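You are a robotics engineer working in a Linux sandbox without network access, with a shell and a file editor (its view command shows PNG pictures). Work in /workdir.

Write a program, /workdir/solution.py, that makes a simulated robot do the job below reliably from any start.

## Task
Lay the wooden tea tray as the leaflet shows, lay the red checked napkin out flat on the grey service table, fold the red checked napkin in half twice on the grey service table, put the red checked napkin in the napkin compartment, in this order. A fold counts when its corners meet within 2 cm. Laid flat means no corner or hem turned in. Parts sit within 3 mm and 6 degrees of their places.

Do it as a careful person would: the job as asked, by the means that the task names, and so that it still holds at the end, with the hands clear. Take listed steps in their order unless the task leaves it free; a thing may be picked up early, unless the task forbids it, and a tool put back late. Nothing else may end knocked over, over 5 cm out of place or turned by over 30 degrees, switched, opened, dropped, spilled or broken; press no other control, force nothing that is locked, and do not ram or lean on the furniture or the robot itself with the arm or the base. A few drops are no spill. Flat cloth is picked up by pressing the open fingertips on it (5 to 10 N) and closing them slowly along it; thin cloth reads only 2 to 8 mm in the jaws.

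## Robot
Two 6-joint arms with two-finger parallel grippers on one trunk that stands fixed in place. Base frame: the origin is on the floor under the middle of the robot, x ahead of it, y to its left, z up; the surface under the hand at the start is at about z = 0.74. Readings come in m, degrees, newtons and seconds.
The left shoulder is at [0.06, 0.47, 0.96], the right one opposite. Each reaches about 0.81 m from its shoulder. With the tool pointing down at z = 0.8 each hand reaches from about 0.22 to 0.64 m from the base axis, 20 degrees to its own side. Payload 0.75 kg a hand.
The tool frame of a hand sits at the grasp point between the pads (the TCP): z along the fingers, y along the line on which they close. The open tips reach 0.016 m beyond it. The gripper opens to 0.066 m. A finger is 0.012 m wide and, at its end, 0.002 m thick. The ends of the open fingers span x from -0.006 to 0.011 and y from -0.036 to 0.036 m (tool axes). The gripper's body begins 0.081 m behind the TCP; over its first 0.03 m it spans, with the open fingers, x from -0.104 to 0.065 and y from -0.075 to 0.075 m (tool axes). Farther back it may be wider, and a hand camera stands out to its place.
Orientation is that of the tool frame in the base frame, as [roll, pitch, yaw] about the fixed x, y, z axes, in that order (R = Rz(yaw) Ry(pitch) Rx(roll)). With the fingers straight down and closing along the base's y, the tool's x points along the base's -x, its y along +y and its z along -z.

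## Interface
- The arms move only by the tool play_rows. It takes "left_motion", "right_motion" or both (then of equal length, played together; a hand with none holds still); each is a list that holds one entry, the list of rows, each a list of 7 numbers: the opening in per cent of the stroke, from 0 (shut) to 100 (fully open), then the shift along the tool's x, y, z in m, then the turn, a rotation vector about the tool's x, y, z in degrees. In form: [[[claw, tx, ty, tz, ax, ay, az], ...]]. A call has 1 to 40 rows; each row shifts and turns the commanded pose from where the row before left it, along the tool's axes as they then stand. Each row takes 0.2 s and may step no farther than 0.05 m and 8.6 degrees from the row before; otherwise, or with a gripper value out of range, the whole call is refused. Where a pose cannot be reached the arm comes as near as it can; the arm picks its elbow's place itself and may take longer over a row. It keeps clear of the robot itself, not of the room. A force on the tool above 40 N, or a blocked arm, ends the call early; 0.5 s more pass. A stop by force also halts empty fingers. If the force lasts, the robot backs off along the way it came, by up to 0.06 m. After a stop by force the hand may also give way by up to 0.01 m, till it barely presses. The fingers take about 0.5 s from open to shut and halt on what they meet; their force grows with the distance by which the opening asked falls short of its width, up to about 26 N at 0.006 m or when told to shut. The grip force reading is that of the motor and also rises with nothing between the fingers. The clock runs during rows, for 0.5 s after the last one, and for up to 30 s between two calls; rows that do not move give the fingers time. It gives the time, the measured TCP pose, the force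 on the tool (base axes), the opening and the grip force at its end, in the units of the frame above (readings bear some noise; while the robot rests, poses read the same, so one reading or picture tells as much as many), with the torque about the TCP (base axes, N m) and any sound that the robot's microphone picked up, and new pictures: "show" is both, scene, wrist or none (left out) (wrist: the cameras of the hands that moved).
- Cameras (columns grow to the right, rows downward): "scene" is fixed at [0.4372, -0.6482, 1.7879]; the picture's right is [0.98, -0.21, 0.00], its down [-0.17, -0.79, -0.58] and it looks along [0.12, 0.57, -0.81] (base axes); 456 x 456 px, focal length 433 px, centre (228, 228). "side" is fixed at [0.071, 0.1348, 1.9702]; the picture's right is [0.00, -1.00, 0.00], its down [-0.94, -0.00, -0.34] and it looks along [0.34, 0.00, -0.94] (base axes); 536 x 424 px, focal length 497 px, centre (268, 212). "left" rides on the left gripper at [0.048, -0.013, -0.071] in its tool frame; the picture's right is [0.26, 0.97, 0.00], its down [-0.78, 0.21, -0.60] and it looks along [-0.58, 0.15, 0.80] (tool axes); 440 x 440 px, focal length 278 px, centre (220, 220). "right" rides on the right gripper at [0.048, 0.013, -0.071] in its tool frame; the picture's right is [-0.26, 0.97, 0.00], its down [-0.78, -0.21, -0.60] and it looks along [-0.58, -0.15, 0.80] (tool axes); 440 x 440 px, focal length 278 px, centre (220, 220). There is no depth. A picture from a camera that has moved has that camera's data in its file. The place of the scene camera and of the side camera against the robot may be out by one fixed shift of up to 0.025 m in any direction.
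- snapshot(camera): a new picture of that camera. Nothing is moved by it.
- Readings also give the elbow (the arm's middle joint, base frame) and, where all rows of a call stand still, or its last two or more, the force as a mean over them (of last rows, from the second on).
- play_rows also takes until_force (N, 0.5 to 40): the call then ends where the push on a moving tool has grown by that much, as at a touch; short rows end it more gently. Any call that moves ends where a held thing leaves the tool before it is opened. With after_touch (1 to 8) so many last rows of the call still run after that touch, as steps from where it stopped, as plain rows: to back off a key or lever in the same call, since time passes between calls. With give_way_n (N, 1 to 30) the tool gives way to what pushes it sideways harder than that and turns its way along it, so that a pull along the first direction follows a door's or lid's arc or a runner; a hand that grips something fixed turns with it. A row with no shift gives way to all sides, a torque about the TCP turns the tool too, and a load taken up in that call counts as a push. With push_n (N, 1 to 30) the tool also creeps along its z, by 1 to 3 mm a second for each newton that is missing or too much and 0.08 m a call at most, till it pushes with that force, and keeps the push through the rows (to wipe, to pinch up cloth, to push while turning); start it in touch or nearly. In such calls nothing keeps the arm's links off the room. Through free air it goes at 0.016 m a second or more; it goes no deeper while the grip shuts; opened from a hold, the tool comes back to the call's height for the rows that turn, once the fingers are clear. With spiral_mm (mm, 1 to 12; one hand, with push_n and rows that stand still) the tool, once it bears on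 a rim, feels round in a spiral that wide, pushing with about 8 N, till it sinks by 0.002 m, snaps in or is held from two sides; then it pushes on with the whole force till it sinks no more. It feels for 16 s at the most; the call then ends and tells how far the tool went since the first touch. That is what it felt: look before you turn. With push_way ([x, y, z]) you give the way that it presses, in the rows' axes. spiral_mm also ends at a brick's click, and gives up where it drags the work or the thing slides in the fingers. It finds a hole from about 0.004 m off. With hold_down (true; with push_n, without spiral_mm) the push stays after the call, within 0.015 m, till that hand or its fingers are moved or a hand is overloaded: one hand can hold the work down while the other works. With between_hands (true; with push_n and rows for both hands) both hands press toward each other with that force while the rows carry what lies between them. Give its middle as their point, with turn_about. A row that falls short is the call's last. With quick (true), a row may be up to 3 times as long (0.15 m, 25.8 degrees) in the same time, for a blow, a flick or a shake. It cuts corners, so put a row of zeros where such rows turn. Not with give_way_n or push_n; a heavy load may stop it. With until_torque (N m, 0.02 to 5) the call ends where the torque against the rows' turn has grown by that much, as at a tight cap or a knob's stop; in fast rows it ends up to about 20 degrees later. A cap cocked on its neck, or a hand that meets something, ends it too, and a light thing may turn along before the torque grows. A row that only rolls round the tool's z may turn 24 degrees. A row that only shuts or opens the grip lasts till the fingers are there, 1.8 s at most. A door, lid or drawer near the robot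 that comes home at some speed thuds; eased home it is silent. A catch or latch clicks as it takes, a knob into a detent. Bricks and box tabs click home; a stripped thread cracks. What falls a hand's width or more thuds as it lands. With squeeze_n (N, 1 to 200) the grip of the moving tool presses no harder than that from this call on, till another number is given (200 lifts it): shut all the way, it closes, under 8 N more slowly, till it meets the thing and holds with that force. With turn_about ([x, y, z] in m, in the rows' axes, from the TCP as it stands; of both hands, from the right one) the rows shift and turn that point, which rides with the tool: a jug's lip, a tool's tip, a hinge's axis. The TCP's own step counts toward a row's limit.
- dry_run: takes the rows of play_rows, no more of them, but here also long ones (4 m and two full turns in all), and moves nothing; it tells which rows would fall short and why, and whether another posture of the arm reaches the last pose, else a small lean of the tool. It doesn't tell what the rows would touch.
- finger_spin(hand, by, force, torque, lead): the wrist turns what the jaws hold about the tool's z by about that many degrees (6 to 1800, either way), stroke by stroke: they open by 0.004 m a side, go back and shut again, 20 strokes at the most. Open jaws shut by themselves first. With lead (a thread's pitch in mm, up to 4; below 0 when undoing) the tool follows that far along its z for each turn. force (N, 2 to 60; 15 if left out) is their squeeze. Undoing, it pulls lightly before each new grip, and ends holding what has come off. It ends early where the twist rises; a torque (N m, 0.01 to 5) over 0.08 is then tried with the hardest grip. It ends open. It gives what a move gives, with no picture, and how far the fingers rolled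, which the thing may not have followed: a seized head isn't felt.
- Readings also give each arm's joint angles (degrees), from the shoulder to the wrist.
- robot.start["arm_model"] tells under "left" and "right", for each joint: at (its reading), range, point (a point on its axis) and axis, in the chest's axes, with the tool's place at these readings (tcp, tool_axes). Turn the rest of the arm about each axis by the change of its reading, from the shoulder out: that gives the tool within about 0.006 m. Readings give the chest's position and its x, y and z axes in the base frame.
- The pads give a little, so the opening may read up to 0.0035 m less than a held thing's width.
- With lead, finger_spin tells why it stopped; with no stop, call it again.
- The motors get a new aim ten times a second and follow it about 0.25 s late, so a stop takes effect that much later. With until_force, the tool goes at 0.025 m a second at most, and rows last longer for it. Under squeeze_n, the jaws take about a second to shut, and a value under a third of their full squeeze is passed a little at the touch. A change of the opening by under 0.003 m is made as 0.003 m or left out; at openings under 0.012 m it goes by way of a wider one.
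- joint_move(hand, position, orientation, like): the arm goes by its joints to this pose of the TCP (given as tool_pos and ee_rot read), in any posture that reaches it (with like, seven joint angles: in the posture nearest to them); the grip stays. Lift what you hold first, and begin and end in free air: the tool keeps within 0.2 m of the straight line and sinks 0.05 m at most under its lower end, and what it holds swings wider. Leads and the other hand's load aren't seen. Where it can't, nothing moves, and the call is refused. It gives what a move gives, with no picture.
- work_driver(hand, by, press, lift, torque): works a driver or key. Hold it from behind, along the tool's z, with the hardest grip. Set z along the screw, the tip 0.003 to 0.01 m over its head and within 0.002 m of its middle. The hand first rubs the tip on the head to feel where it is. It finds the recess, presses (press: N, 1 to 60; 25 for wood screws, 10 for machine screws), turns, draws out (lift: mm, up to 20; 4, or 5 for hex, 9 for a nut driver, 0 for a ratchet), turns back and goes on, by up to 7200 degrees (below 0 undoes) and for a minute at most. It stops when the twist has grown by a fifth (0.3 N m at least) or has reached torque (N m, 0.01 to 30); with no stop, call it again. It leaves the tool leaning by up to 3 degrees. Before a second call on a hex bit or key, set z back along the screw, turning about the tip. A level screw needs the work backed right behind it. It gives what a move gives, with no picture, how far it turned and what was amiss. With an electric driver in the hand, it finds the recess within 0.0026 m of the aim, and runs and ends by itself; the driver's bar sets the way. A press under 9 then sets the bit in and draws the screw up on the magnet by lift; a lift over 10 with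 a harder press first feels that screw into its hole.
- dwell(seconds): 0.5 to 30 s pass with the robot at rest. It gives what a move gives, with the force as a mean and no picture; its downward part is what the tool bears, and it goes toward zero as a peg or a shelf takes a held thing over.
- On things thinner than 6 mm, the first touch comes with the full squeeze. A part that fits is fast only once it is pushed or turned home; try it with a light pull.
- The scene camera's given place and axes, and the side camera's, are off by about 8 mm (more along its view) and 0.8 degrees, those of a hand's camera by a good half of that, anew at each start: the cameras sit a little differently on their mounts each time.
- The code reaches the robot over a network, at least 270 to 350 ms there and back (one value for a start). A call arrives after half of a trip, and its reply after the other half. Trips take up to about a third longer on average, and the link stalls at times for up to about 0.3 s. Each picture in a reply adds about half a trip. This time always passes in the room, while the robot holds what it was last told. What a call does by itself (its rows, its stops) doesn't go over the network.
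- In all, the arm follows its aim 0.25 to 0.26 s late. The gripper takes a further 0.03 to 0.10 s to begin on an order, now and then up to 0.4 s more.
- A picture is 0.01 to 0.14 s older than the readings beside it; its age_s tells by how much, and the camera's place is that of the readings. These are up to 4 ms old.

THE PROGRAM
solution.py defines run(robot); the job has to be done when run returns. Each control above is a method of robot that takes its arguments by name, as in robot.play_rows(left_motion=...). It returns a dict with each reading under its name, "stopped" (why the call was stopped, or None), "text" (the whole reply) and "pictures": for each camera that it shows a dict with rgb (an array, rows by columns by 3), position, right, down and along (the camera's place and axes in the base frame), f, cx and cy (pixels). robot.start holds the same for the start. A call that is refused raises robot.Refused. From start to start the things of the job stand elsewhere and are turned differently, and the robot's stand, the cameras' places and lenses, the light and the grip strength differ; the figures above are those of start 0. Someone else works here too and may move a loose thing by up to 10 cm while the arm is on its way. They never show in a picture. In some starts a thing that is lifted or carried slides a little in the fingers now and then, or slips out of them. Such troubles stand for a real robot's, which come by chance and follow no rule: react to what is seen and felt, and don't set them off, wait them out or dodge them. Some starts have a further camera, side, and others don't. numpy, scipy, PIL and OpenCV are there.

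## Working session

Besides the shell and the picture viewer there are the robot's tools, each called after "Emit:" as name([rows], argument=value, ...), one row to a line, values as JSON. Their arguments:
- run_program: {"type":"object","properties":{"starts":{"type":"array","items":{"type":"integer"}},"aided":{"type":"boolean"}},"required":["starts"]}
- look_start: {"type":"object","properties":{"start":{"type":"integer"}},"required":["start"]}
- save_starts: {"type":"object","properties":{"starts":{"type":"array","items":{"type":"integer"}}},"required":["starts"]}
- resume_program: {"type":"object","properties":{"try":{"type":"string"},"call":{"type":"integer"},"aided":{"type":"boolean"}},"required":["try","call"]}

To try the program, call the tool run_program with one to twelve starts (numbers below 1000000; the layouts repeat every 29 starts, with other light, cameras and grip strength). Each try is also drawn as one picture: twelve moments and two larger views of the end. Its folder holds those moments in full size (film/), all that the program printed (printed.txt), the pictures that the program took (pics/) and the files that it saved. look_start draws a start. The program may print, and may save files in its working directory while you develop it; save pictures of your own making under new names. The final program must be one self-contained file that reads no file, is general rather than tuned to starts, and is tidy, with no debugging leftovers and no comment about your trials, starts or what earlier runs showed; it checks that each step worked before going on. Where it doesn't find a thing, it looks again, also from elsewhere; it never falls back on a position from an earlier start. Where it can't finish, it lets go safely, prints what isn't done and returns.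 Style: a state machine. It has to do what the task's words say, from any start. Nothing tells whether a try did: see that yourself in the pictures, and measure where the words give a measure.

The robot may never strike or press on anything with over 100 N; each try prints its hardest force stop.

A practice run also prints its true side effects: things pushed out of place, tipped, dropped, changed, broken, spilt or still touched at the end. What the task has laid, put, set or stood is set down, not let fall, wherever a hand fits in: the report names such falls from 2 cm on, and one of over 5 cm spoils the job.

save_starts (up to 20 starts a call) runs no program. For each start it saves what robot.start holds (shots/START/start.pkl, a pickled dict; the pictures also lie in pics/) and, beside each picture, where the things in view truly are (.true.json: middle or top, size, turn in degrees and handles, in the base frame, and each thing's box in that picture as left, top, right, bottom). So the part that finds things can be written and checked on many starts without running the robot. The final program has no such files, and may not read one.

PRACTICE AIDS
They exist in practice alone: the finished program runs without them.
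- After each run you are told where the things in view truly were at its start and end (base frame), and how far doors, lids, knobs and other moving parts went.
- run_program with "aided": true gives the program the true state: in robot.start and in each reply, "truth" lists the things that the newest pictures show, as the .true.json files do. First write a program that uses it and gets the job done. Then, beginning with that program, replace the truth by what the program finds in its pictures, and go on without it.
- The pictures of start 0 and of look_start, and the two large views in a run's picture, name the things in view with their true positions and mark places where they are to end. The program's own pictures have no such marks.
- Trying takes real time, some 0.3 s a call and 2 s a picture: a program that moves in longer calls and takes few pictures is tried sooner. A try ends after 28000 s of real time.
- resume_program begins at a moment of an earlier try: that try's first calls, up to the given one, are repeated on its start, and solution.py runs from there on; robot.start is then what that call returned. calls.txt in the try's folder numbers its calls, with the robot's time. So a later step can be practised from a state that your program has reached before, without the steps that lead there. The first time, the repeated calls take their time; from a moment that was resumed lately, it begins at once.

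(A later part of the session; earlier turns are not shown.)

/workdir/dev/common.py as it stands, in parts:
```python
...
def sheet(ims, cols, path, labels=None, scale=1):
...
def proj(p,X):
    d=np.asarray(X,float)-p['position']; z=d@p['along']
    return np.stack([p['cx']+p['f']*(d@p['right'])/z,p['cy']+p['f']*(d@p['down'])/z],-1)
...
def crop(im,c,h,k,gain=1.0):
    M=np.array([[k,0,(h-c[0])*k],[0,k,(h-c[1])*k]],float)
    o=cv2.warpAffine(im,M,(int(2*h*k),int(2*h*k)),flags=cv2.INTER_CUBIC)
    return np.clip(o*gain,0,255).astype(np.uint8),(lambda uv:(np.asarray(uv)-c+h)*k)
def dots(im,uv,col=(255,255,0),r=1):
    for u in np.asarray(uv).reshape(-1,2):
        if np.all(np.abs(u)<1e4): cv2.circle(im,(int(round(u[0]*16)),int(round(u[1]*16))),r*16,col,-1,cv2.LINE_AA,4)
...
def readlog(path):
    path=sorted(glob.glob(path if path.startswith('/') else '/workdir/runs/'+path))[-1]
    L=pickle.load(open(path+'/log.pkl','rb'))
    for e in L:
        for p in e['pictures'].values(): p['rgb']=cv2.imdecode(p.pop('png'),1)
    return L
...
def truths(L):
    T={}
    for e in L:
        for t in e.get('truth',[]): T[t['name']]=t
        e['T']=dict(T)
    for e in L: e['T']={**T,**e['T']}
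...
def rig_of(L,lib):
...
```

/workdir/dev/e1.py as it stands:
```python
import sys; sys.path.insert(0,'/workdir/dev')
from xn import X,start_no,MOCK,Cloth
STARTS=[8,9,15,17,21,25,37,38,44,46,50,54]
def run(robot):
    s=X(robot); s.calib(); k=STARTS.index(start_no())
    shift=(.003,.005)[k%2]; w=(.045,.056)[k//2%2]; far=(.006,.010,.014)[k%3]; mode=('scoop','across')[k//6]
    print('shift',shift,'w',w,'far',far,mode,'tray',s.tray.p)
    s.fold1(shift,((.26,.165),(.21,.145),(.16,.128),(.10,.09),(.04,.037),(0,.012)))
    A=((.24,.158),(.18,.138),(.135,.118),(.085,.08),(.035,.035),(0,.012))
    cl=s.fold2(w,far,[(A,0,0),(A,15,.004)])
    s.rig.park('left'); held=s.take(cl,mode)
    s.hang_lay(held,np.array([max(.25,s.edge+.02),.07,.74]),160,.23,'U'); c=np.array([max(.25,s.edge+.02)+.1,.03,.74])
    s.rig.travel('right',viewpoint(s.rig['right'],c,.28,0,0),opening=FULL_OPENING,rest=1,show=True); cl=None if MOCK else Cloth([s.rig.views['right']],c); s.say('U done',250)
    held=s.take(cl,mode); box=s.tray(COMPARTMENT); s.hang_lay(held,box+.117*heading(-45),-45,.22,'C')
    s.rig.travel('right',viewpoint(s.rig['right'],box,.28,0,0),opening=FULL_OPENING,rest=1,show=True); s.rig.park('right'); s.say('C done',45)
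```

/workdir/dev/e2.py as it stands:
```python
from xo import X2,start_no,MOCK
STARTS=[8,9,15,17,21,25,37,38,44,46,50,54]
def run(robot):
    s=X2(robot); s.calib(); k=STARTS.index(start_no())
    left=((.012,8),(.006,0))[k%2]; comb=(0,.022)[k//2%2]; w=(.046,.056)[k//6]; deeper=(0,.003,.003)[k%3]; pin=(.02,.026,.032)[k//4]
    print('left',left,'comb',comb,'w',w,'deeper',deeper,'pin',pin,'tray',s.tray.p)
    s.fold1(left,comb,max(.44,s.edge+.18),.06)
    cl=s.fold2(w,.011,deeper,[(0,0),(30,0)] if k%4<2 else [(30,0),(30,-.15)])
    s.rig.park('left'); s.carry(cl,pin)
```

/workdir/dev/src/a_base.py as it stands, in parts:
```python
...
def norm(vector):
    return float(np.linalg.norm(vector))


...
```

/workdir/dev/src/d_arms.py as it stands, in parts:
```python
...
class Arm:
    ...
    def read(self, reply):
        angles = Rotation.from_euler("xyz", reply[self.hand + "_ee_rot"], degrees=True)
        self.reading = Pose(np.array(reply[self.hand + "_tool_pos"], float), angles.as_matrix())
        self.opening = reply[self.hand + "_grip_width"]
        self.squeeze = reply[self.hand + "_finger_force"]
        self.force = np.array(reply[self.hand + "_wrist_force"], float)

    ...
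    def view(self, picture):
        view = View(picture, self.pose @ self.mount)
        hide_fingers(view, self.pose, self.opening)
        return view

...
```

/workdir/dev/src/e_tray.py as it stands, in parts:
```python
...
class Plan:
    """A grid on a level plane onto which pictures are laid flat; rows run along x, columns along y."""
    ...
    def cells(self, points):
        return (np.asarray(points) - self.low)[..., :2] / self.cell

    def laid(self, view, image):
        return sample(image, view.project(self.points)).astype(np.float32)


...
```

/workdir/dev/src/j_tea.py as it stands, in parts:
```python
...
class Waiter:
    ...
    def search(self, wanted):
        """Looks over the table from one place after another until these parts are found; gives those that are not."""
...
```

```bash
cd /workdir/dev; for f in xf.py xg.py xp.py xq.py xt.py e1.py e2.py; do echo "--- $f: $(head -1 $f)"; grep -n "def " $f | cut -c1-150; done; ls old; cat o.sh; for r in 008 009 010 011 012 013 014 015 016 017 018 019 023 024 025 026 027 028; do d=$(ls -d ../runs/${r}_* | head -1); echo "$r $(ls -d ../runs/${r}_* | wc -l) $(head -c 200 $d/out.txt | head -2 | tr '\n' '|')"; done
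```

```text
--- xf.py: """the flip, second go"""
5:def plat(P):
7:def okay(h,P): return within_reach(h,P) and joints_of(h,P)[2]>32 and plat(P)>.012
8:def hold(h,pt,f,lean,roll):
14:def clr(s,h,P): o=s.rig['left' if h=='right' else 'right'].pose; return round(1000*(clearance(P,o) if h=='left' else clearance(o,P)))
15:def edge_pinch(s,h,edge,n,w0,w,inset,push,lean,drop=.002,tilt=8,show=True):
34:def corners(s,tag,cam='scene',h=None):
37:def flip2(s,near,w0,w,inset,push=10,ye=.13,low=.010,rise=.004,rolls=(30,10),mw=.045):
61:    def at(p,z,f=f): return {h:hold(h,at_height(p+(h==far)*gap,TABLE_Z+z),f,lean[h],roll[h]) for h in HANDS}
62:    def run(K,tag,**kw):
--- xg.py: """the flip, third go: scoops with short tails"""
3:def holdp(h,pt,f,lean,roll):
5:def fine(h,P): return within_reach(h,P) and joints_of(h,P)[2]>35 and joints_of(h,P)[4]>22 and plat(P)>.012 and floor_gap(h,P)>.012
6:def opts(h,pts,f,want):
9:def solve(pts,f,want,gap=.014):
15:def scoop_pose(h,edge,n,pin,w,lean,drop):
21:def scoop(s,h,G,n,w,push,extra=.006,ids=()):
28:def flip3(s,near,pin,drop,push,ye,mpin,out=.012,low=.010,rise=.004,ahead=.012,wo=.02):
53:    def at(p,z,more=()):
57:    def run(K,tag,**kw):
72:def carry2(s,cl,mode):
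74:    def log(t):
--- xp.py: """cloth experiments"""
6:def start_no(): 
8:def level_axes(forward,lean): return spin(forward)@turn([0,-lean,0])@DOWN
9:def tip_pose(point,R): return Pose(point-R@TIP,R)
10:def reaching(hand,point,R,about,tilt=0):
15:def pair(c,beta,sep,z,leans=(0,0),flip=False,free=True):
19:def lay(end,way,beta,sep,leans0,leans1,travel,top,flip=False,low=.012):
23:    def __init__(s,robot):
25:    def N(s): return s.r.truth['red checked napkin']
26:    def C(s): return np.array(s.N()['own_corners'])
27:    def snap(s,tag,cams=('side','scene')):
33:    def roll(s,h): return np.degrees(s.rig[h].pose.R[2,1])
34:    def state(s,tag,hands,stop=None):
36:    def pinch(s,G,width=0.05,push=6,rows=8,tag='pinch',ff=.8):
60:    def keys(s,K,tag,step=.02,cams=('scene',),**kw):
62:    def let_go(s,G,way,tag):
66:    def hover(s,tag,c=(.38,.05)):
70:    def calib(s):
79:    def see(s,tag,c=(.38,.05),cams=('side','scene')):
87:    def sweep(s,pin,way,width=.045,push=3,tilt=3,tag='sweep'):
--- xq.py: """cloth experiments, second set"""
4:def balls(h,P):
7:def clearance(A,B):
9:def floor_gap(h,P): a,r=balls(h,P); return (a[:,2]-r)[:11].min()-TABLE_Z
10:def tilted(h,point,R,about=None):
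16:def see(s,tag,c=(.38,.05),cams=('scene',)):
24:def edges(s,span,w):
27:def grab(s,span,w,push=6):
33:def fold1(s,y=.06,b=90):
42:def sweep(s,h,pin,inward,forward,lean,roll,w=.05,push=5,via=None):
54:def mirror(P,m,n): return P-2*((P-m)@n)*n
55:def report(s,tag,cam='scene'):
59:def rolled(span,h,z,want):
66:def lay2(s,end,way,prof=BASE,roll=0):
73:def relift(s,end,way,back=.08):
75:def release(s,P,way):
78:def carry(s,cl,pin,z=.05,low=.016,tilt=3):
83:    def one(p,z,b=0): return tip_pose(at_height(p,TABLE_Z+z),level_axes(b,5))
88:def rel(s,tag):
92:def fold1b(s,x,y,prof=COMB,li=.012,shift=0):
102:def double(s,outer,n,w,drop,push,nudge,lean=10,extra=0):
--- xt.py: """tea set with truth, and the flip"""
6:def tpose(s,p):
9:def transit(s,h,P,**kw):
11:def tell(s,p,tag,goal):
13:def err(s,h,G): return np.round((s.rig[h].pose(TIP)-G(TIP))*1000,1)
14:def move(s,h,p,goal,keep,W,above=0):
29:    def floor(f):
44:def tea(s):
57:def two_layers(s,edge,n,w=.06,nudge=.015,inset=.006,push=10,lean=10,drop=.002):
75:def corners(s,tag,cam='scene'):
78:def flip(s,short=.035,far=.014,jaws='y',**kw):
--- e1.py: import sys; sys.path.insert(0,'/workdir/dev')
4:def run(robot):
--- e2.py: from xo import X2,start_no,MOCK
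3:def run(robot):
src_019
src_020
src_021
r=$1; shift; for d in $(ls -d /workdir/runs/${r}_start* | sort -t t -k3 -n); do echo "== ${d##*start}"; grep -v -e Traceback -e '^  File' -e '^    ' "$@" $d/out.txt | sed 's/ z [-0-9,]* top/ top/; s/ open [0-9.]*//; s/  */ /g; s/ t[0-9]*$//' | cut -c1-150; done
008 6 right tray 1.0 0.8090909090909091 0.8737864077669902|right tray 0.9808917197452229 0.7136363636363636 0.9223300970873787|
009 6 right tray 1.0 0.8090909090909091 0.8640776699029126|right tray 0.9810126582278481 0.7181818181818181 0.9223300970873787|
010 12 start [[0.267, 0.196], [0.339, -0.119], [0.655, -0.053], [0.583, 0.262]] top 0.746 open 1.0 d [323, 323, 323, 323, 461, 452]|  down l z-0.4 r0.2 w44.8 f0 F12 | r z3.4 r-0.4 w45.1 f1 F7 | |
011 12 d,crease,width,pin 8 8 0.055 16|start [[0.267, 0.196], [0.339, -0.119], [0.655, -0.053], [0.583, 0.262]] top 0.746 open 1.0 d [323, 323, 323, 323, 461, 452]|
012 12 both,shift,pin,side 0 7 30 0|start [[0.267, 0.196], [0.339, -0.119], [0.655, -0.053], [0.583, 0.262]] top 0.746 open 1.0 d [323, 323, 323, 323, 461, 452]|
013 12 x 33|start [[0.267, 0.196], [0.339, -0.119], [0.655, -0.053], [0.583, 0.262]] top 0.746 open 1.0 d [323, 323, 323, 323, 461, 452]|
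014 12 left inset, far inset, pin 8 20 30|start [[0.267, 0.196], [0.339, -0.119], [0.655, -0.053], [0.583, 0.262]] top 0.746 open 1.0 d [323, 323, 323, 323, 461, 452]|
015 12 start [[0.267, 0.196], [0.339, -0.119], [0.655, -0.053], [0.583, 0.262]] top 0.746 open 1.0 d [323, 323, 323, 323, 461, 452]|R F1 low sep 286 w 19 26 | 316,134 -7,137 -10,139 313,122 | max (12, 4)|
016 12 right tray 1.0 0.9181818181818182 0.9711538461538461|right tray 0.9802631578947368 0.6909090909090909 0.9134615384615384|
017 12 ('left', 0.024, 0.05, 0.005)|start [[0.209, 0.225], [0.289, -0.088], [0.604, -0.014], [0.523, 0.299]] top 0.742 open 1.0 d [323, 324, 323, 323, 462, 452]|
018 12 ('left', 0.018, 0.003, 10)|start [[0.209, 0.225], [0.289, -0.088], [0.604, -0.014], [0.523, 0.299]] top 0.742 open 1.0 d [323, 324, 323, 323, 462, 452]|
019 12 (0.048, 0.002, 10, 0.048, 'b')|start [[0.209, 0.225], [0.289, -0.088], [0.604, -0.014], [0.523, 0.299]] top 0.742 open 1.0 d [323, 324, 323, 323, 462, 452]|
023 12 shift 0.003 w 0.056 far 0.014 scoop tray [ 0.437 -0.256  0.74 ]|  grab land 1,-1,-1 0,0,3 shut 3,-3 2,0 w 19 22 len 296|
024 12 left (0.012, 8) comb 0.022 w 0.046 deeper 0.003 pin 0.02 tray [ 0.437 -0.256  0.74 ]|  F1 land 1,1 w 22 19|
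025 12 heel 0.006 w 0.046 far 0.006 head 180 tray [ 0.437 -0.256  0.74 ]|  F1 geo 0 2 land -1,-2 seen -1,-2 w 22 19|
026 12 bias (-0.002, -0.003) roll 5 pin 0.034 tray [ 0.437 -0.256  0.74 ]|  F1 geo 0 2 land 0,-1 seen 0,0 w 22 22|
027 12 heel -0.0045 roll (5, 35) c 0.08 tray [ 0.437 -0.256  0.74 ]|  F1 geo 0 2 land -1,0 seen -1,1 w 22 19|
028 12 B tension 0.005 low 0.015|  F1 geo 0 2 land -1,0 seen -1,1 w 22 22|
```

```bash
cd /workdir/dev; sed -n 1,72p xg.py | cut -c1-260; for s in 8 9 15 17 21 25; do d=../runs/019_start$s; [ -d $d ] && { echo == $s; grep -v -e Traceback -e '^  File' -e '^    ' $d/out.txt | cut -c1-170 | tail -9; }; done
```

```text
"""the flip, third go: scoops with short tails"""
from xf import *
def holdp(h,pt,f,lean,roll):
    R=facing(f,lean); return Pose(pt-R@TIP,R).turned(turn(SIDE[h]*roll*heading(f)),pt)
def fine(h,P): return within_reach(h,P) and joints_of(h,P)[2]>35 and joints_of(h,P)[4]>22 and plat(P)>.012 and floor_gap(h,P)>.012
def opts(h,pts,f,want):
    o=[((l-want[0])**2+.4*(r-want[1])**2,l,r) for l in range(-20,41,5) for r in range(-5,46,5)]
    return [(c,l,r,[holdp(h,p,f,l,r) for p in pts]) for c,l,r in sorted(o) if all(fine(h,holdp(h,p,f,l,r)) for p in pts)]
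def solve(pts,f,want,gap=.014):
    """pts: by hand, lists of points that share one attitude"""
    A,B=[opts(h,pts[h],f,want[h]) for h in HANDS]
    for _,i,j in sorted((a[0]+b[0],i,j) for i,a in enumerate(A) for j,b in enumerate(B))[:1500]:
        if clearance(A[i][3][0],B[j][3][0])>gap: return {'left':A[i][1:3],'right':B[j][1:3]}
    print('  NOPAIR',len(A),len(B),pts); return {h:(O[0][1:3] if O else want[h]) for h,O in zip(HANDS,(A,B))}
def scoop_pose(h,edge,n,pin,w,lean,drop):
    ax=np.cross(UP,n); inner=at_height(edge+pin*n,TABLE_Z+.002)
    for lean in range(lean,45):
        G=standing_on(inner-w/2*n,facing(bearing(n)-90,lean)).turned(turn(-np.degrees(drop/w)*ax),inner)
        if all(fine(h,P) for P in(G,G.shifted((w/2+.01)*n),G.raised(.04))): return G,lean
    print('  NOLEAN'); return G,lean
def scoop(s,h,G,n,w,push,extra=.006,ids=()):
    rig=s.rig; c=clr(s,h,G); t=toe(G.R); transit(s,h,G.raised(.04),opening=w,rest=1,show=True)
    pressed=press_down(rig,{h:G},w,push); p0=rig[h].pose(t); roll=np.degrees(rig[h].pose.R[:,1]@n*rig[h].pose.R[2,1]); s.r.snapshot(camera=h); C=s.C()
    widths=np.r_[np.linspace(w,.0125,7),.004,.004]; d=rig[h].pose.R.T@n; rig[h].direction[1]=-1
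    st=rig.play({h:[[100*b/FULL_OPENING*(b>.01),*d*((a-b)/2+extra/2*(i<2)),0,0,0] for i,(a,b) in enumerate(zip(widths,widths[1:]))]},**pressed); p1=rig[h].pose(t)
    print('  scoop',h,'clr',c,'land %.1f z %.1f roll %.1f'%((p0-G(t))@n*1000,(p0[2]-.74)*1000,roll),'pin',[round((p0-C[i])@n*1000+w*500) for i in ids],'slid %.1f w %.1f'%((p1-p0)@n*1000-w*500,rig[h].opening*1000),(st or '')[:40])
    return at_height(rig[h].pose(TIP),TABLE_Z)
def flip3(s,near,pin,drop,push,ye,mpin,out=.012,low=.010,rise=.004,ahead=.012,wo=.02):
    rig=s.rig; far=HANDS[near=='left']; cl=see(s,'F1 done',(.37,.1),('scene',)); C=s.C(); w=pin+out
    print('F1',np.round((C[0]-C[3])*1000),np.round((C[1]-C[2])*1000),'c2',C[2])
    for h in HANDS: transit(s,h,hold(h,np.array([.36,-.2*SIDE[h]+.03,.93]),0,0,10))
    C[:,2]=TABLE_Z; MC=np.array([[.30,.26,.74],[.30,-.05,.74],[.30,-.055,.74],[.30,.26,.74]])+[0,.04*(near=="right"),0]
    if MOCK: C=MC
    n=unit(C[[0,3]].mean(0)-C[[1,2]].mean(0)); e=np.cross(n,UP); f=bearing(e); K=C[[1,2]].mean(0)
    depth=cl.edge(K+.035*n+.03*e,e,.012)[0]+.03 if not MOCK else .16
    M=K+(depth-.013)*e; M=M-n*(cl.edge(M-.01*e+.06*n,-n,.008)[0]-.06 if not MOCK else 0)
    s.r.tag='M'; GM,lm=scoop_pose(far,M,n,mpin,mpin+out,0,.0015); pm=scoop(s,far,GM,n,mpin+out,8,.014)
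    for k in range(3):
        s.r.tag='pair'; s.r.snapshot(camera='scene'); C=s.C() if not MOCK else MC
        base=C[2]+e*(max(0,(C[1]-C[2])@e)+.011)+n*(C[1]-C[2])@n/2*n if 0 else C[2]+e*(max(0,(C[1]-C[2])@e)+.011)+((C[1]-C[2])@n)/2*n
        G,lk=scoop_pose(near,base,n,pin,w,16,drop)
        if k==0:
            pt=pm+.012*UP; O=opts(far,[pt],f,(0,15)); cs=[min(clearance(*((o[3][0],Q) if far=='left' else (Q,o[3][0]))) for Q in(G,G.raised(.04),G.shifted(w/2*n),G.raised(.1))) for o in O]
            i=next((i for i,c in enumerate(cs) if c>.014),int(np.argmax(cs))); rig.go(far,holdp(far,pt,f,lm,0),O[i][3][0],opening=0,rest=1); print('  M w',rig[far].opening,'depth',round(depth*1000),'lean',lm,O[i][1:3]); want={far:O[i][1:3],near:(lk,0)}
        pk=scoop(s,near,G,n,w,push,.003,ids=(1,2))
        rig.go(near,holdp(near,pk+.03*UP,f,lk,0),opening=0,step=.01,rest=1,show=True); D=s.C(); tip=rig[near].pose(TIP); ok=D[[1,2],2].min()>.748 and norm(D[1]-D[2])<.025
        print('  lifted w',rig[near].opening,*[np.round((D[i]-tip)*1000) for i in(1,2)],'left end',np.round((D[0]-D[3])*1000)[:2],ok)
        if ok or MOCK: break
        back=holdp(near,pk+.008*UP,f,lk,0); rig.go(near,back,step=.015); rig.grip([near],.02,1)
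        rig.go(near,back.shifted(-pin*n).raised(.004),back.shifted(-pin*n).raised(.10),step=.02,show=True)
    else: rig.grip(HANDS,.03,1); return
    T=pin; side=(pk-C[[1,2]].mean(0))@e; gap0=pm-pk-.002*e; gap1=gap0@e*e+(pin-mpin)*n; gap=gap0
    def at(p,z,more=()):
        nonlocal want
        pts={h:[at_height(p+(h==far)*gap,TABLE_Z+z)+m for m in(0*UP,*more)] for h in HANDS}; want=solve(pts,f,want)
        return {h:holdp(h,pts[h][0],f,*want[h]) for h in HANDS}
    def run(K,tag,**kw):
        s.r.tag=tag; st=rig.follow({h:[k[h] for k in K] for h in HANDS},rest=1,show=True,**kw); c=min(clearance(k['left'],k['right']) for k in K)
        t=[l for l in s.r.log[-1]['text'].split('\n') if 'short by' in l]
        if st or c<.012 or t: print('  !',tag,round(c*1000),(st or '')[:80],[x[:10]+x[55:120] for x in t])
    L=C[[0,3]].mean(0); drag=max(L[1]-T-ye,0); P=pk-drag*n
    K=[at(pk,.03),at(pk-drag/2*n+.01*n,.09)]; gap=(gap0+gap1)/2; run(K+[at(P+.075*n,.15-pin/3)],'up',step=.02); corners(s,'up',h=near); gap=gap1
    C=s.C() if not MOCK else C-drag*n; end=C[[0,3]].mean(0)-T*n+side*e; comb=((T+ahead)*n+rise*UP,(T+ahead+.005)*n+.04*UP)
    K=[at(end-d*n,z) for d,z in((.09,.115),(.05,.085),(.02,.045))]+[at(end-.006*n,.02,comb),at(end,low,comb)]; print('  end',want)
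    run(K[:-1],'flip',step=.015); rig.settle(K[-2],.002,2); run(K[-1:],'flip',step=.006); corners(s,'low',h=near)
    K={h:P.shifted(wo/2*P.R[:,1]*np.sign(P.R[2,1])) for h,P in K[-1].items()}
    run([K],'open',opening=wo); corners(s,'open',h=near)
    run([{h:K[h].shifted(comb[0]) for h in HANDS}],'comb',step=.008); corners(s,'comb',h=near)
    run([{h:K[h].shifted(v) for h in HANDS} for v in(comb[1],T*n+.12*UP)],'out',step=.015)
    cl=see(s,'F2 done',(.38,.06),()); corners(s,'F2 done'); return cl

def carry2(s,cl,mode):
== 9
F2 done [[0.278, 0.179], [0.293, 0.212], [0.284, 0.193], [0.289, 0.172]] top 0.761 open 0.3 d [36, 24, 28, 13, 22, 41]
C F2 done c3 [0.289 0.172] -11,7,2 4,40,6 -5,21,18 | max 41 top 0.761
  scoop right clr 342 land 0.9 z 4.3 roll 5.3 pin [] slid 0.4 w 3.2 
  K shut -11,7 2,40 -6,21 w 32 top 0.769
  K lift -11,6 3,39 -6,20 w 28 top 0.786
  K drag -12,5 -1,37 -8,17 w 28 top 0.81
  K low -10,4 2,31 -6,19 w 28 top 0.78
  K done -10,4 2,31 -6,20 w 656 top 0.765
done
== 17
F2 done [[0.312, 0.149], [0.329, 0.16], [0.31, 0.15], [0.336, 0.162]] top 0.778 open 0.27 d [28, 26, 29, 27, 5, 20]
C F2 done c3 [0.336 0.162] -24,-13,0 -7,-2,19 -26,-12,4 | max 29 top 0.778
  scoop right clr 374 land -2.6 z 1.1 roll 3.4 pin [] slid -18.6 w 1.1 
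  K shut -23,-15 -8,-3 -25,-13 w 11 top 0.777
  K lift -24,-14 -9,-2 -26,-12 w 6 top 0.778
  K drag -24,-14 -9,-2 -26,-12 w 6 top 0.778
  K low -24,-14 -9,-2 -26,-12 w 6 top 0.778
  K done -24,-14 -9,-2 -26,-12 w 661 top 0.778
done
== 21
F2 done [[0.299, 0.166], [0.312, 0.181], [0.312, 0.175], [0.311, 0.165]] top 0.762 open 0.3 d [23, 12, 10, 12, 16, 19]
C F2 done c3 [0.311 0.165] -12,1,0 1,16,11 1,10,1 | max 23 top 0.762
  scoop right clr 341 land 0.1 z -0.7 roll 2.8 pin [] slid 0.4 w 5.1 
  K shut -13,1 -1,15 -5,0 w 51 top 0.776
  K lift -12,2 1,15 -5,-1 w 22 top 0.806
  K drag -12,1 1,13 -6,-2 w 22 top 0.825
  K low -11,1 1,4 -11,-11 w 24 top 0.793
  K done -11,0 1,3 -10,-12 w 659 top 0.771
done
== 25
F2 done [[0.322, 0.178], [0.323, 0.193], [0.318, 0.176], [0.333, 0.174]] top 0.776 open 0.28 d [22, 18, 23, 12, 17, 27]
C F2 done c3 [0.333 0.174] -11,4,1 -10,19,17 -15,2,17 | max 27 top 0.776
  scoop right clr 381 land -1.3 z 2.5 roll 3.4 pin [] slid -9.7 w 2.7 
  K shut -10,5 -10,20 -15,2 w 27 top 0.767
  K lift -10,5 -9,20 -15,2 w 27 top 0.78
  K drag -7,9 -1,20 -18,7 w 27 top 0.831
  K low -9,6 -15,14 -21,-4 w 27 top 0.773
  K done -9,6 -15,14 -21,-4 w 654 top 0.773
done
```

```bash
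cd /workdir/dev; cat > tab.py <<'E'
import glob,re,sys
for r in sys.argv[1:]:
    print('RUN',r)
    for d in sorted(glob.glob(f'../runs/{r}_start*'),key=lambda d:int(d.split('start')[1])):
        L=open(d+'/out.txt').read().split('\n'); g=lambda p:next((l for l in L if l.strip().startswith(p)),'')
        f=g('F2 strip'); v=lambda k,l=f:(re.search(k+r' ([-\d,]+)',l) or [0,'-'])[1]
        w=lambda l:(re.search(r' w (\d+ \d+)',l) or [0,'-'])[1]
        D=g('F2 done'); H=g('hang')
        print(d.split('start')[1].ljust(3),re.sub(r' tray.*','',L[0])[:38].ljust(38),'st',v('strip'),'seen',v('seen').ljust(6),'al',v('along').ljust(5),'w',w(f).ljust(6),w(H).ljust(6),'|',v('0-3',D),v('1-2',D),v('2-3',D),'max',v('max',D))
E
python3 tab.py 025 026 027 028
```

```text
RUN 025
8   heel -0.002 w 0.046 far 0.006 head 180 st 16 seen 3,-1   al 2,1   w 18 42  17 39  | -10,-11 -4,-9 3,9 max 24
9   heel 0.002 w 0.046 far 0.014 head 180  st 16 seen 2,2    al -2,1  w 20 24  20 24  | 32,-95 -48,-157 80,52 max 164
15  heel 0.006 w 0.046 far 0.006 head 180  st 15 seen 1,-1   al 1,0   w 16 22  16 22  | 27,-118 -41,-212 68,98 max 220
17  heel -0.002 w 0.054 far 0.014 head 180 st 15 seen 1,0    al -3,1  w 17 39  17 39  | -8,-11 -4,0 3,2 max 17
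21  heel 0.002 w 0.054 far 0.006 head 180  st 15 seen 2,0    al -1,0  w 16 0   -      | - - - max -
25  heel 0.006 w 0.054 far 0.014 head 180  st 15 seen 1,2    al -1,1  w 39 15  24 15  | 31,-102 -50,-125 87,27 max 141
37  heel -0.002 w 0.046 far 0.006 head 215 st 14 seen 3,-1   al 1,1   w 16 32  16 32  | -25,5 7,23 9,4 max 46
38  heel 0.002 w 0.046 far 0.014 head 215  st 16 seen -2,3   al -1,0  w 17 16  16 14  | -62,-118 -125,-32 67,-88 max 134
44  heel 0.006 w 0.046 far 0.006 head 215  st 11 seen 0,-2   al 1,1   w 16 22  16 22  | -65,-82 -190,-92 135,10 max 220
46  heel -0.002 w 0.054 far 0.014 head 215 st 16 seen 0,0    al 0,-1  w 17 39  16 38  | -69,43 -12,11 1,-4 max 84
50  heel 0.002 w 0.054 far 0.006 head 215  st 8 seen 0,-2   al -1,1  w 16 0   -      | - - - max -
54  heel 0.006 w 0.054 far 0.014 head 215  st 15 seen -1,-3  al 0,0   w 18 34  18 34  | -20,14 -78,-9 43,-46 max 88
RUN 026
8   bias (0, 0) roll 5 pin 0.034           st 15 seen 2,1    al 1,2   w 34 23  29 23  | -4,-11 -5,-9 14,8 max 26
9   bias (0, -0.003) roll 5 pin 0.034      st 16 seen 2,-3   al 1,0   w 16 36  16 36  | -8,-15 0,-8 3,4 max 22
15  bias (-0.002, -0.003) roll 5 pin 0.034 st 16 seen -1,-2  al 0,1   w 22 29  22 29  | -14,-4 -5,-5 7,12 max 26
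17  bias (0, 0) roll 30 pin 0.034          st 15 seen 1,0    al 1,-2  w 17 22  17 22  | -59,6 11,89 -149,-50 max 157
21  bias (0, -0.003) roll 30 pin 0.034     st 15 seen 2,-2   al -1,2  w 16 35  16 35  | -42,-5 -43,49 -74,-13 max 122
25  bias (-0.002, -0.003) roll 30 pin 0.03 st 14 seen -1,-3  al -1,1  w 18 27  18 27  | -41,1 -115,23 -32,41 max 160
37  bias (0, 0) roll 5 pin 0.042           st 16 seen 2,1    al 0,1   w 16 38  16 35  | -4,-16 -9,-1 10,-34 max 35
38  bias (0, -0.003) roll 5 pin 0.042      st 14 seen 1,-1   al -2,1  w 17 48  16 46  | -10,-10 -3,-3 5,1 max 19
44  bias (-0.002, -0.003) roll 5 pin 0.042 st 8 seen 0,-3   al 0,1   w 16 30  16 29  | -11,-23 -2,-11 5,-5 max 25
46  bias (0, 0) roll 30 pin 0.042          st 8 seen 2,0    al 2,1   w 16 33  16 30  | -31,3 -89,42 9,-11 max 98
50  bias (0, -0.003) roll 30 pin 0.042     st 12 seen 2,-1   al 1,0   w 16 22  16 22  | -33,2 -71,-7 -65,27 max 137
54  bias (-0.002, -0.003) roll 30 pin 0.04 st 15 seen 0,-4   al 1,1   w 18 31  18 29  | -12,-7 -9,10 6,5 max 25
RUN 027
8   heel -0.0045 roll (5, 5) c 0.08        st 15 seen 3,1    al 0,0   w 21 40  21 38  | -8,-20 -5,-1 4,-12 max 22
9   heel -0.006 roll (5, 5) c 0.08         st 15 seen 1,-2   al 0,0   w 16 36  16 36  | 2,-14 1,0 23,0 max 28
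15  heel -0.0045 roll (5, 35) c 0.08       st 16 seen 1,0    al 0,1   w 16 26  16 22  | -9,-8 4,13 2,-11 max 18
17  heel -0.006 roll (5, 35) c 0.08        st 14 seen 4,-2   al -1,1  w 22 34  22 34  | -5,-11 -1,-7 3,4 max 17
21  heel -0.0045 roll (5, 5) c 0.055       st 15 seen 1,-2   al -1,1  w 16 0   -      | - - - max -
25  heel -0.006 roll (5, 5) c 0.055        st 16 seen 3,1    al 2,1   w 21 24  21 24  | -16,-7 5,19 11,-21 max 32
37  heel -0.0045 roll (5, 35) c 0.055      st 15 seen 1,-3   al 0,0   w 16 26  16 22  | -6,-11 -1,-6 4,0 max 15
38  heel -0.006 roll (5, 35) c 0.055       st 12 seen 1,0    al 0,-1  w 18 0   -      | - - - max -
44  heel -0.0045 roll (5, 5) c 0.04        st 15 seen 1,-2   al 0,-1  w 16 33  16 33  | 1,-9 1,2 17,-3 max 25
46  heel -0.006 roll (5, 5) c 0.04         st 15 seen 3,-3   al 1,0   w 17 23  17 22  | 1,-17 4,-2 6,-8 max 17
50  heel -0.0045 roll (5, 35) c 0.04       st 12 seen 1,1    al 1,0   w 16 2   -      | - - - max -
54  heel -0.006 roll (5, 35) c 0.04        st 16 seen 3,-3   al -1,0  w 18 26  18 23  | -6,-20 -1,-3 2,-19 max 22
RUN 028
8   B tension 0 low 0.015                  st 16 seen -      al 1,1   w 42 44  18 40  | -6,-13 -6,-2 4,-6 max 14
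9   C tension 0 low 0.015                  st 16 seen -      al -1,1  w 64 36  16 32  | -4,-10 -12,-4 8,-19 max 23
15  B tension 0.005 low 0.015              st 16 seen -      al 1,1   w 51 45  16 38  | -9,-18 -1,-7 0,10 max 29
17  C tension 0.005 low 0.015              st 14 seen -      al 0,1   w 42 34  17 25  | -9,-15 -3,6 3,-12 max 17
21  B tension 0 low 0.03                   st 15 seen -      al -1,0  w 43 11  16 24  | -16,-15 -1,-1 -58,-69 max 92
25  C tension 0 low 0.03                   st 15 seen -      al -2,1  w 42 6   18 18  | -1,-2 16,6 -44,-82 max 93
37  B tension 0.005 low 0.03               st 15 seen -      al 1,1   w 26 26  26 26  | -5,-15 1,-1 0,-14 max 16
38  C tension 0.005 low 0.03               st 12 seen -      al 0,-1  w 46 36  16 32  | -2,-14 -2,-4 7,-12 max 17
44  B tension 0 low 0.015                  st 15 seen -      al 1,3   w 32 36  29 34  | -9,-16 -4,2 3,-22 max 22
46  C tension 0 low 0.015                  st 15 seen -      al 1,1   w 61 44  16 18  | -6,-21 -1,-2 6,6 max 30
50  B tension 0.005 low 0.015              st 14 seen -      al 2,-1  w 16 36  16 32  | -1,-9 -4,-7 8,-4 max 12
54  C tension 0.005 low 0.015              st 15 seen -      al 2,-1  w 47 26  18 23  | -5,-11 -1,0 8,-12 max 14
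```

```bash
cd /workdir/dev; cat common.py | cut -c1-220; cat show.py; cat harness.py | cut -c1-200
```

```text
import pickle, json, glob, os, numpy as np, cv2
from PIL import Image, ImageDraw
def load(s):
    return pickle.load(open(f'/workdir/shots/{s}/start.pkl','rb'))
def truth(s):
    d={}
    for f in glob.glob(f'/workdir/shots/{s}/pics/*.true.json'):
        for t in json.load(open(f))['things']: d[t['name']]=t
    return d
def sheet(ims, cols, path, labels=None, scale=1):
    ims=[np.asarray(i) for i in ims]
    ims=[np.dstack([i]*3) if i.ndim==2 else i for i in ims]
    if scale!=1: ims=[cv2.resize(i,None,fx=scale,fy=scale,interpolation=cv2.INTER_CUBIC if scale>1 else cv2.INTER_AREA) for i in ims]
    h=max(i.shape[0] for i in ims); w=max(i.shape[1] for i in ims)
    rows=(len(ims)+cols-1)//cols
    S=np.zeros((rows*h,cols*w,3),np.uint8)
    for k,i in enumerate(ims):
        r,c=divmod(k,cols); S[r*h:r*h+i.shape[0],c*w:c*w+i.shape[1]]=i
        if labels: cv2.putText(S,str(labels[k]),(c*w+4,r*h+16),0,0.55,(255,255,0),1,cv2.LINE_AA)
    Image.fromarray(S).save(path)
def proj(p,X):
    d=np.asarray(X,float)-p['position']; z=d@p['along']
    return np.stack([p['cx']+p['f']*(d@p['right'])/z,p['cy']+p['f']*(d@p['down'])/z],-1)
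def back(p,uv,z):
    uv=np.asarray(uv,float)
    d=np.asarray(p['along'])+((uv[...,0:1]-p['cx'])*p['right']+(uv[...,1:2]-p['cy'])*p['down'])/p['f']
    return p['position']+d*((z-p['position'][2])/d[...,2:3])
def circ(c,r,z,n=64):
    a=np.linspace(0,2*np.pi,n,endpoint=False); return np.stack([c[0]+r*np.cos(a),c[1]+r*np.sin(a),np.full(n,z)],1)
def crop(im,c,h,k,gain=1.0):
    M=np.array([[k,0,(h-c[0])*k],[0,k,(h-c[1])*k]],float)
    o=cv2.warpAffine(im,M,(int(2*h*k),int(2*h*k)),flags=cv2.INTER_CUBIC)
    return np.clip(o*gain,0,255).astype(np.uint8),(lambda uv:(np.asarray(uv)-c+h)*k)
def dots(im,uv,col=(255,255,0),r=1):
    for u in np.asarray(uv).reshape(-1,2):
        if np.all(np.abs(u)<1e4): cv2.circle(im,(int(round(u[0]*16)),int(round(u[1]*16))),r*16,col,-1,cv2.LINE_AA,4)
def ortho(p,x0,x1,y0,y1,z,res=0.001):
    """rows: x falling, columns: y falling (as the robot sees it)"""
    X,Y=np.meshgrid(np.arange(x1,x0,-res),np.arange(y1,y0,-res),indexing='ij')
    uv=proj(p,np.stack([X,Y,np.full_like(X,z)],-1)).astype(np.float32)
    return cv2.remap(p['rgb'],uv[...,0]-0.5,uv[...,1]-0.5,cv2.INTER_CUBIC)
def readlog(path):
    path=sorted(glob.glob(path if path.startswith('/') else '/workdir/runs/'+path))[-1]
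    L=pickle.load(open(path+'/log.pkl','rb'))
    for e in L:
        for p in e['pictures'].values(): p['rgb']=cv2.imdecode(p.pop('png'),1)
    return L
np.set_printoptions(precision=4,suppress=True,linewidth=200)
from scipy.spatial.transform import Rotation as _Rot
def views(L,lib,h):
    """calibrated views of a log: [(entry, View, tool)]"""
    Pose,View=lib['Pose'],lib['View']
    tool=lambda e:Pose(np.array(e[h+'_tool_pos']),_Rot.from_euler('xyz',e[h+'_ee_rot'],degrees=True).as_matrix())
    es=[e for e in L if h in e['pictures']]
    best=None
    for e in [e for e in es if e[h+'_grip_width']>.0655][:4]:
        m=tool(e).inverse()@View(e['pictures'][h]).camera; m.R=_Rot.from_matrix(m.R).as_matrix()
        r=lib['locate_camera'](e['pictures'][h],m,0.066)
        if best is None or r[1]>best[1]: best=r
    out=[]
    for e in es:
        v=View(e['pictures'][h],tool(e)@best[0]); lib['hide_fingers'](v,tool(e),e[h+'_grip_width']); out.append((e,v,tool(e)))
    return out
def truths(L):
    T={}
    for e in L:
        for t in e.get('truth',[]): T[t['name']]=t
        e['T']=dict(T)
    for e in L: e['T']={**T,**e['T']}
def draw(v,pts,k=1,gain=1.3,c=None,h=220,mask=False):
    im=v.rgb.copy()
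    if mask: im[...,2]=np.where(v.clear<.5,np.maximum(im[...,2],90),im[...,2])
    im,T=crop(im,np.array([220,220]) if c is None else c,h,k,gain)
    for P,col in zip(pts,[(255,255,0),(0,255,255),(255,0,255),(0,255,0)]*5): dots(im,T(v.project(P)),col)
    return im
def scatter(x,y,c=None,w=260,h=220,title=''):
    im=np.full((h,w,3),255,np.uint8); x=np.asarray(x,float); y=np.asarray(y,float); c=np.zeros(len(x),int) if c is None else np.asarray(c,int)
    x0,x1,y0,y1=x.min(),x.max(),y.min(),y.max(); U=lambda a:10+(a-x0)/(x1-x0+1e-12)*(w-20); V=lambda b:h-16-(b-y0)/(y1-y0+1e-12)*(h-36)
    cv2.line(im,(0,int(V(0))),(w,int(V(0))),(200,200,200)); cv2.line(im,(int(np.clip(U(0),-9,w+9)),0),(int(np.clip(U(0),-9,w+9)),h),(200,200,200))
    for a,b,k in zip(x,y,c): cv2.circle(im,(int(U(a)),int(V(b))),1,[(220,0,0),(0,0,220),(0,160,0),(200,0,200),(0,0,0)][k%5],-1)
    cv2.putText(im,'%s y %.3g..%.3g'%(title,y0,y1),(2,12),0,.4,(0,0,0)); cv2.putText(im,'x %.3g..%.3g'%(x0,x1),(2,h-3),0,.4,(0,0,0)); cv2.rectangle(im,(0,0),(w-1,h-1),(0,0,0))
    return im
def rig_of(L,lib):
    class R_: pass
    r=R_(); r.start=L[0]
    if 'left' not in L[0]['pictures'] or 'right' not in L[0]['pictures']:
        r.start=dict(L[0],pictures={h:next(e for e in L if h in e['pictures'])['pictures'][h] for h in('left','right')})
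    rig=lib['Rig'](r); ns=[e['notes'] for e in L if 'cal' in e.get('notes',{})]
    if ns:
        for h in ('left','right'): a=rig[h]; a.offsets,a.shift,p,R=ns[-1]['cal'][h]; a.mount=lib['Pose'](p,R)
        rig.tray=lib['Pose'](*ns[-1]['tray'])
    return rig
"""show.py RUN cam tag1,tag2 starts... : sheet of snapshots"""
import sys
from common import *
run,cam,tags=sys.argv[1:4]; ims=[]; lab=[]; tags=tags.split(',')
for s in sys.argv[4:]:
    L=readlog(f'{run}_start{s}')
    for t in tags:
        c=cam
        if ':' in t: c,t=t.split(':')
        k=-1
        if '#' in t: t,k=t.split('#'); k=int(k)
        es=[e for e in L if e['tag']==t and c in e['pictures']]
        if not es: ims.append(np.zeros((10,10,3),np.uint8)); lab.append(''); continue
        p=es[min(k,len(es)-1)]['pictures'][c]
        if c=='side': im=ortho(p,.17,.66,-.19,.39,.745,.0018)
        elif c=='scene':
            u=proj(p,[.42,.07,.8]); d=np.linalg.norm(p['position']-[.42,.07,.8]); h=p['f']*.27/d; im=crop(p['rgb'],u,h,150/h)[0]
        else: im=cv2.resize(p['rgb'],(300,300),interpolation=cv2.INTER_AREA)
        ims.append(np.clip(im*(110/max(im.mean(),40))**.7,0,255).astype(np.uint8)); lab.append(f'{s} {t}')
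sheet(ims,len(tags) if len(tags)>2 else 4 if len(tags)==2 else 5,'/workdir/view/a.png',lab)
"""Development only: records every reply of the robot."""
import pickle, time, sys, traceback, numpy as np, cv2
class Rec:
    def __init__(s,robot):
        s._r=robot; s.truth={}; s.fresh={}; s.start=robot.start; s.Refused=robot.Refused; s.log=[]; s.tag='start'; s.n=0; s.last=robot.start
        s._add('start',{},robot.start,0)
    def _add(s,name,kw,r,dt):
        e={k:v for k,v in r.items() if k!='pictures'}
        e['pictures']={c:dict({k:v for k,v in p.items() if k!='rgb'},png=cv2.imencode('.png',p['rgb'],[cv2.IMWRITE_PNG_COMPRESSION,1])[1]) for c,p in r.get('pictures',{}).items()}
        e.update(call=name,kw=kw,tag=s.tag,real=dt,n=s.n)
        if name=='snapshot':
            for k,v in s.last.items():
                if k not in e: e[k]=v
        else: s.last={k:v for k,v in r.items() if k not in('pictures','truth')}
        if 'truth' in r: s.truth={**s.truth,**{t['name']:t for t in r['truth']}}; s.fresh={t['name']:t for t in r['truth']}
        s.log.append(e)
    def note(s,**kw): s.log[-1].setdefault('notes',{}).update(kw)
    def __getattr__(s,name):
        f=getattr(s._r,name)
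        def g(**kw):
            t=time.time(); r=f(**kw); s.n+=1; s._add(name,kw,r,time.time()-t); return r
        return g
    def save(s): pickle.dump(s.log,open('log.pkl','wb'))
def wrap(fn):
    def run(robot):
        r=Rec(robot); out=sys.stdout; f=open('out.txt','w'); sys.stdout=f; t=time.time()
        try: fn(r)
        except Exception: traceback.print_exc(file=f); traceback.print_exc(file=out)
        finally:
            sys.stdout=out; f.close(); r.save()
            L=open('out.txt').read().strip().split('\n'); print(L[-1][:200],'| real %.0f'%(time.time()-t))
    return run
```

```bash
cd /workdir/dev; cat > t_f2.py <<'E'
"""t_f2.py RUN tag starts: orthophoto (right camera) with true corners"""
import sys,lib
from common import *
ims=[];lab=[]
for s in sys.argv[3:]:
    L=readlog(f'{sys.argv[1]}_start{s}'); truths(L); rig=rig_of(L,vars(lib))
    es=[e for e in L if e['tag']==sys.argv[2] and 'right' in e['pictures']]
    if not es: continue
    e=es[-1]; rig['right'].read(e); v=rig['right'].view(e['pictures']['right']); C=np.array(e['T']['red checked napkin']['own_corners']); c=np.array(e['T']['red checked napkin']['centre'])
    P=lib.Plan(c[:2]-.12,c[:2]+.12,.0006,c[2] if c[2]>.745 else .744); im=np.dstack([P.laid(v,v.rgb[...,k].astype(np.float32)) for k in range(3)]); im=np.ascontiguousarray(np.clip(im*(120/im.mean())**.8,0,255).astype(np.uint8))
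    for k in range(4): dots(im,P.cells(C[k])[::-1],[(0,0,255),(255,255,0),(0,255,255),(0,255,0)][k],2)
    ims.append(im[::-1,::-1]); lab.append(s)
sheet(ims,3,'/workdir/view/a.png',lab)
E
python3 t_f2.py 029 "F2 off" 9 21 37 15 17 44
```

```text
(no output)
```

View /workdir/view/a.png

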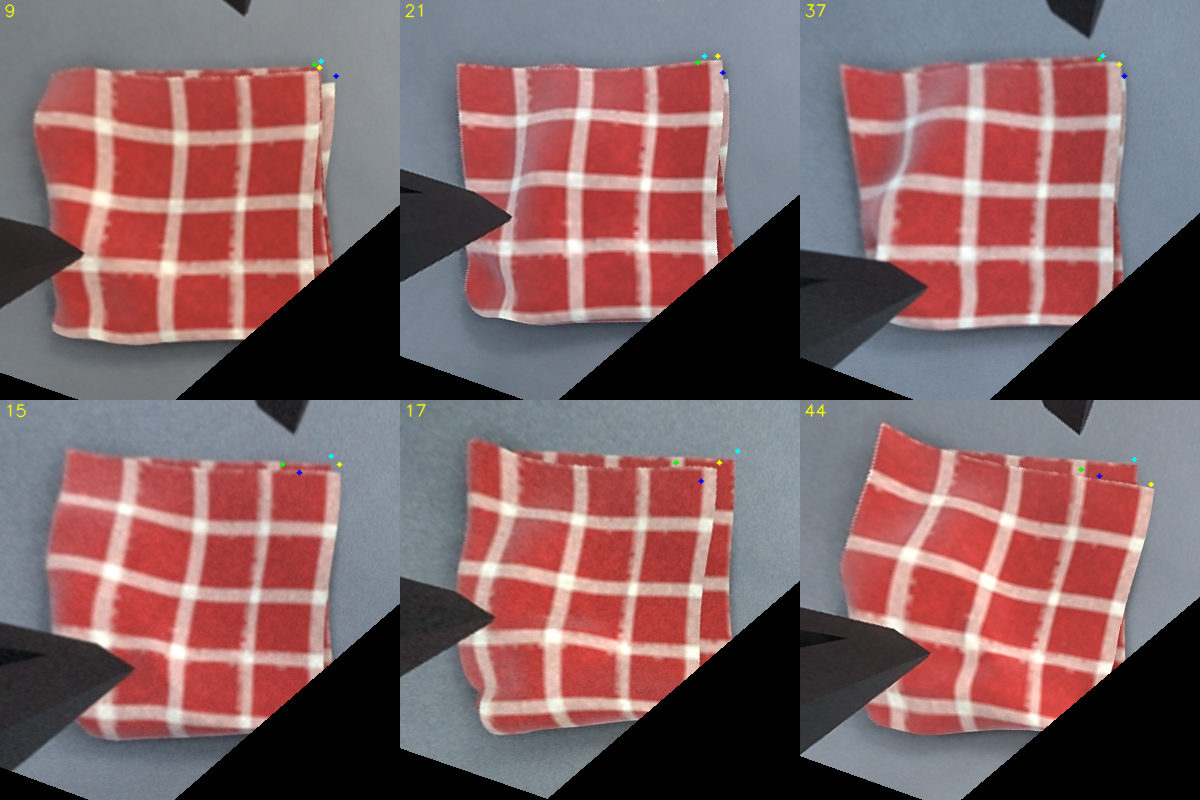

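```bash
cd /workdir/dev; cat > t_hang.py <<'E'
"""t_hang.py RUN tag cam starts: zoom on the napkin"""
import sys
from common import *
ims=[];lab=[]
for s in sys.argv[4:]:
    L=readlog(f'{sys.argv[1]}_start{s}'); truths(L)
    for tag in sys.argv[2].split(','):
        es=[e for e in L if e['tag']==tag and sys.argv[3] in e['pictures']]
        if not es: continue
        e=es[-1]; p=e['pictures'][sys.argv[3]]; N=e['T']['red checked napkin']; c=np.array(N['centre']); d=np.linalg.norm(p['position']-c); h=p['f']*.135/d
        im,T=crop(p['rgb'],proj(p,c),h,150/h); im=np.ascontiguousarray(np.clip(im*(120/im.mean())**.8,0,255).astype(np.uint8))
        ims.append(im); lab.append(s+' '+tag)
sheet(ims,4,'/workdir/view/a.png',lab)
E
python3 t_hang.py 029 hang scene 9 21 37 46 15 17 44 54 8 25 38
```

```text
(no output)
```

View /workdir/view/a.png

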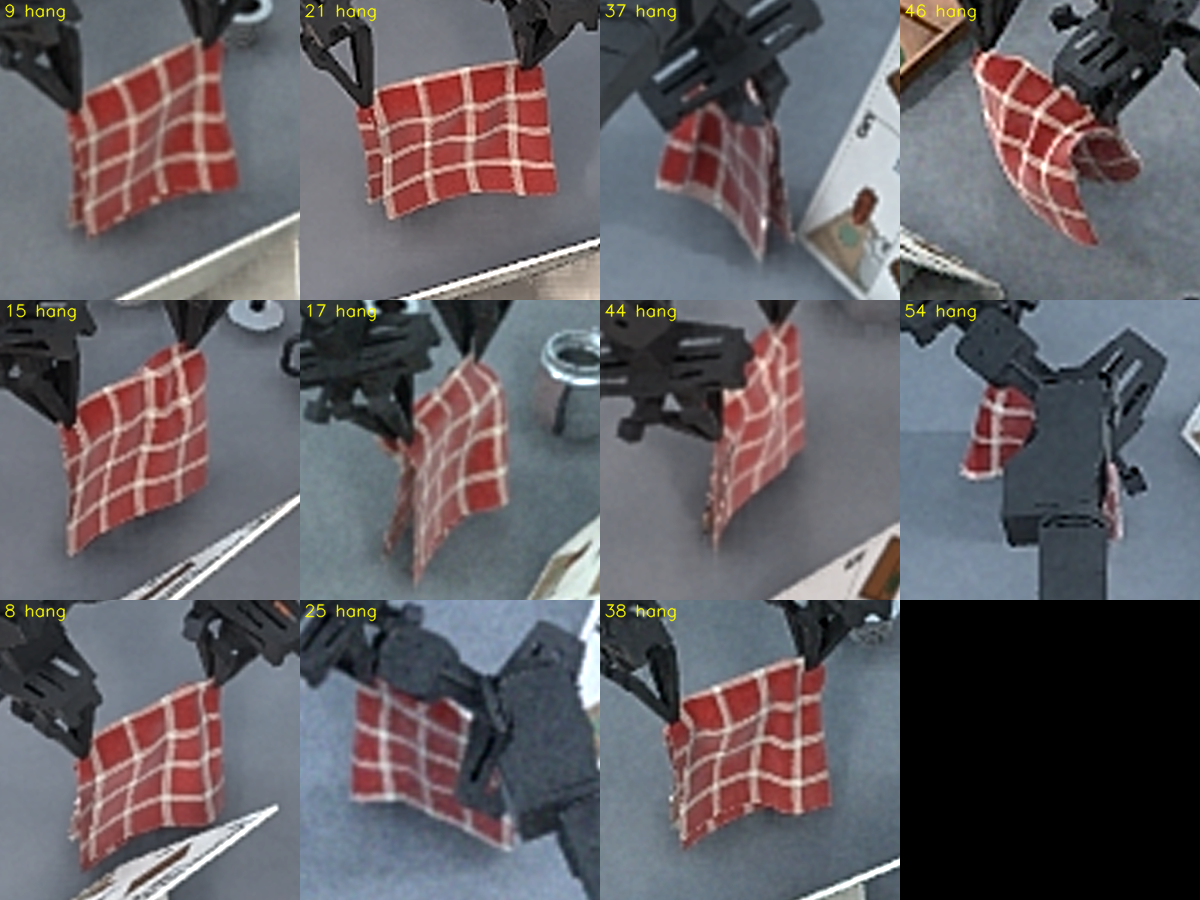

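```bash
cd /workdir/dev; cat > t_np.py <<'E'
import sys
from common import *
ims=[];lab=[]
for s in sys.argv[3:]:
    L=readlog(f'{sys.argv[1]}_start{s}'); h=sys.argv[2]
    es=[e for e in L if e['tag']=='pinch2' and h in e['pictures']][-3:]
    for e in es:
        im,T=crop(e['pictures'][h]['rgb'],np.array([220,215]),150,1); ims.append(np.clip(im*(110/im.mean())**.8,0,255).astype(np.uint8)); lab.append('%s w%d'%(s,e[h+'_grip_width']*1e4))
n=len(ims)//3; ims=[ims[3*j+i] for i in range(3) for j in range(n)]; lab=[lab[3*j+i] for i in range(3) for j in range(n)]
sheet(ims,n,'/workdir/view/a.png',lab)
E
python3 t_np.py 027 right 21 38 50 8 25
```

```text
(no output)
```

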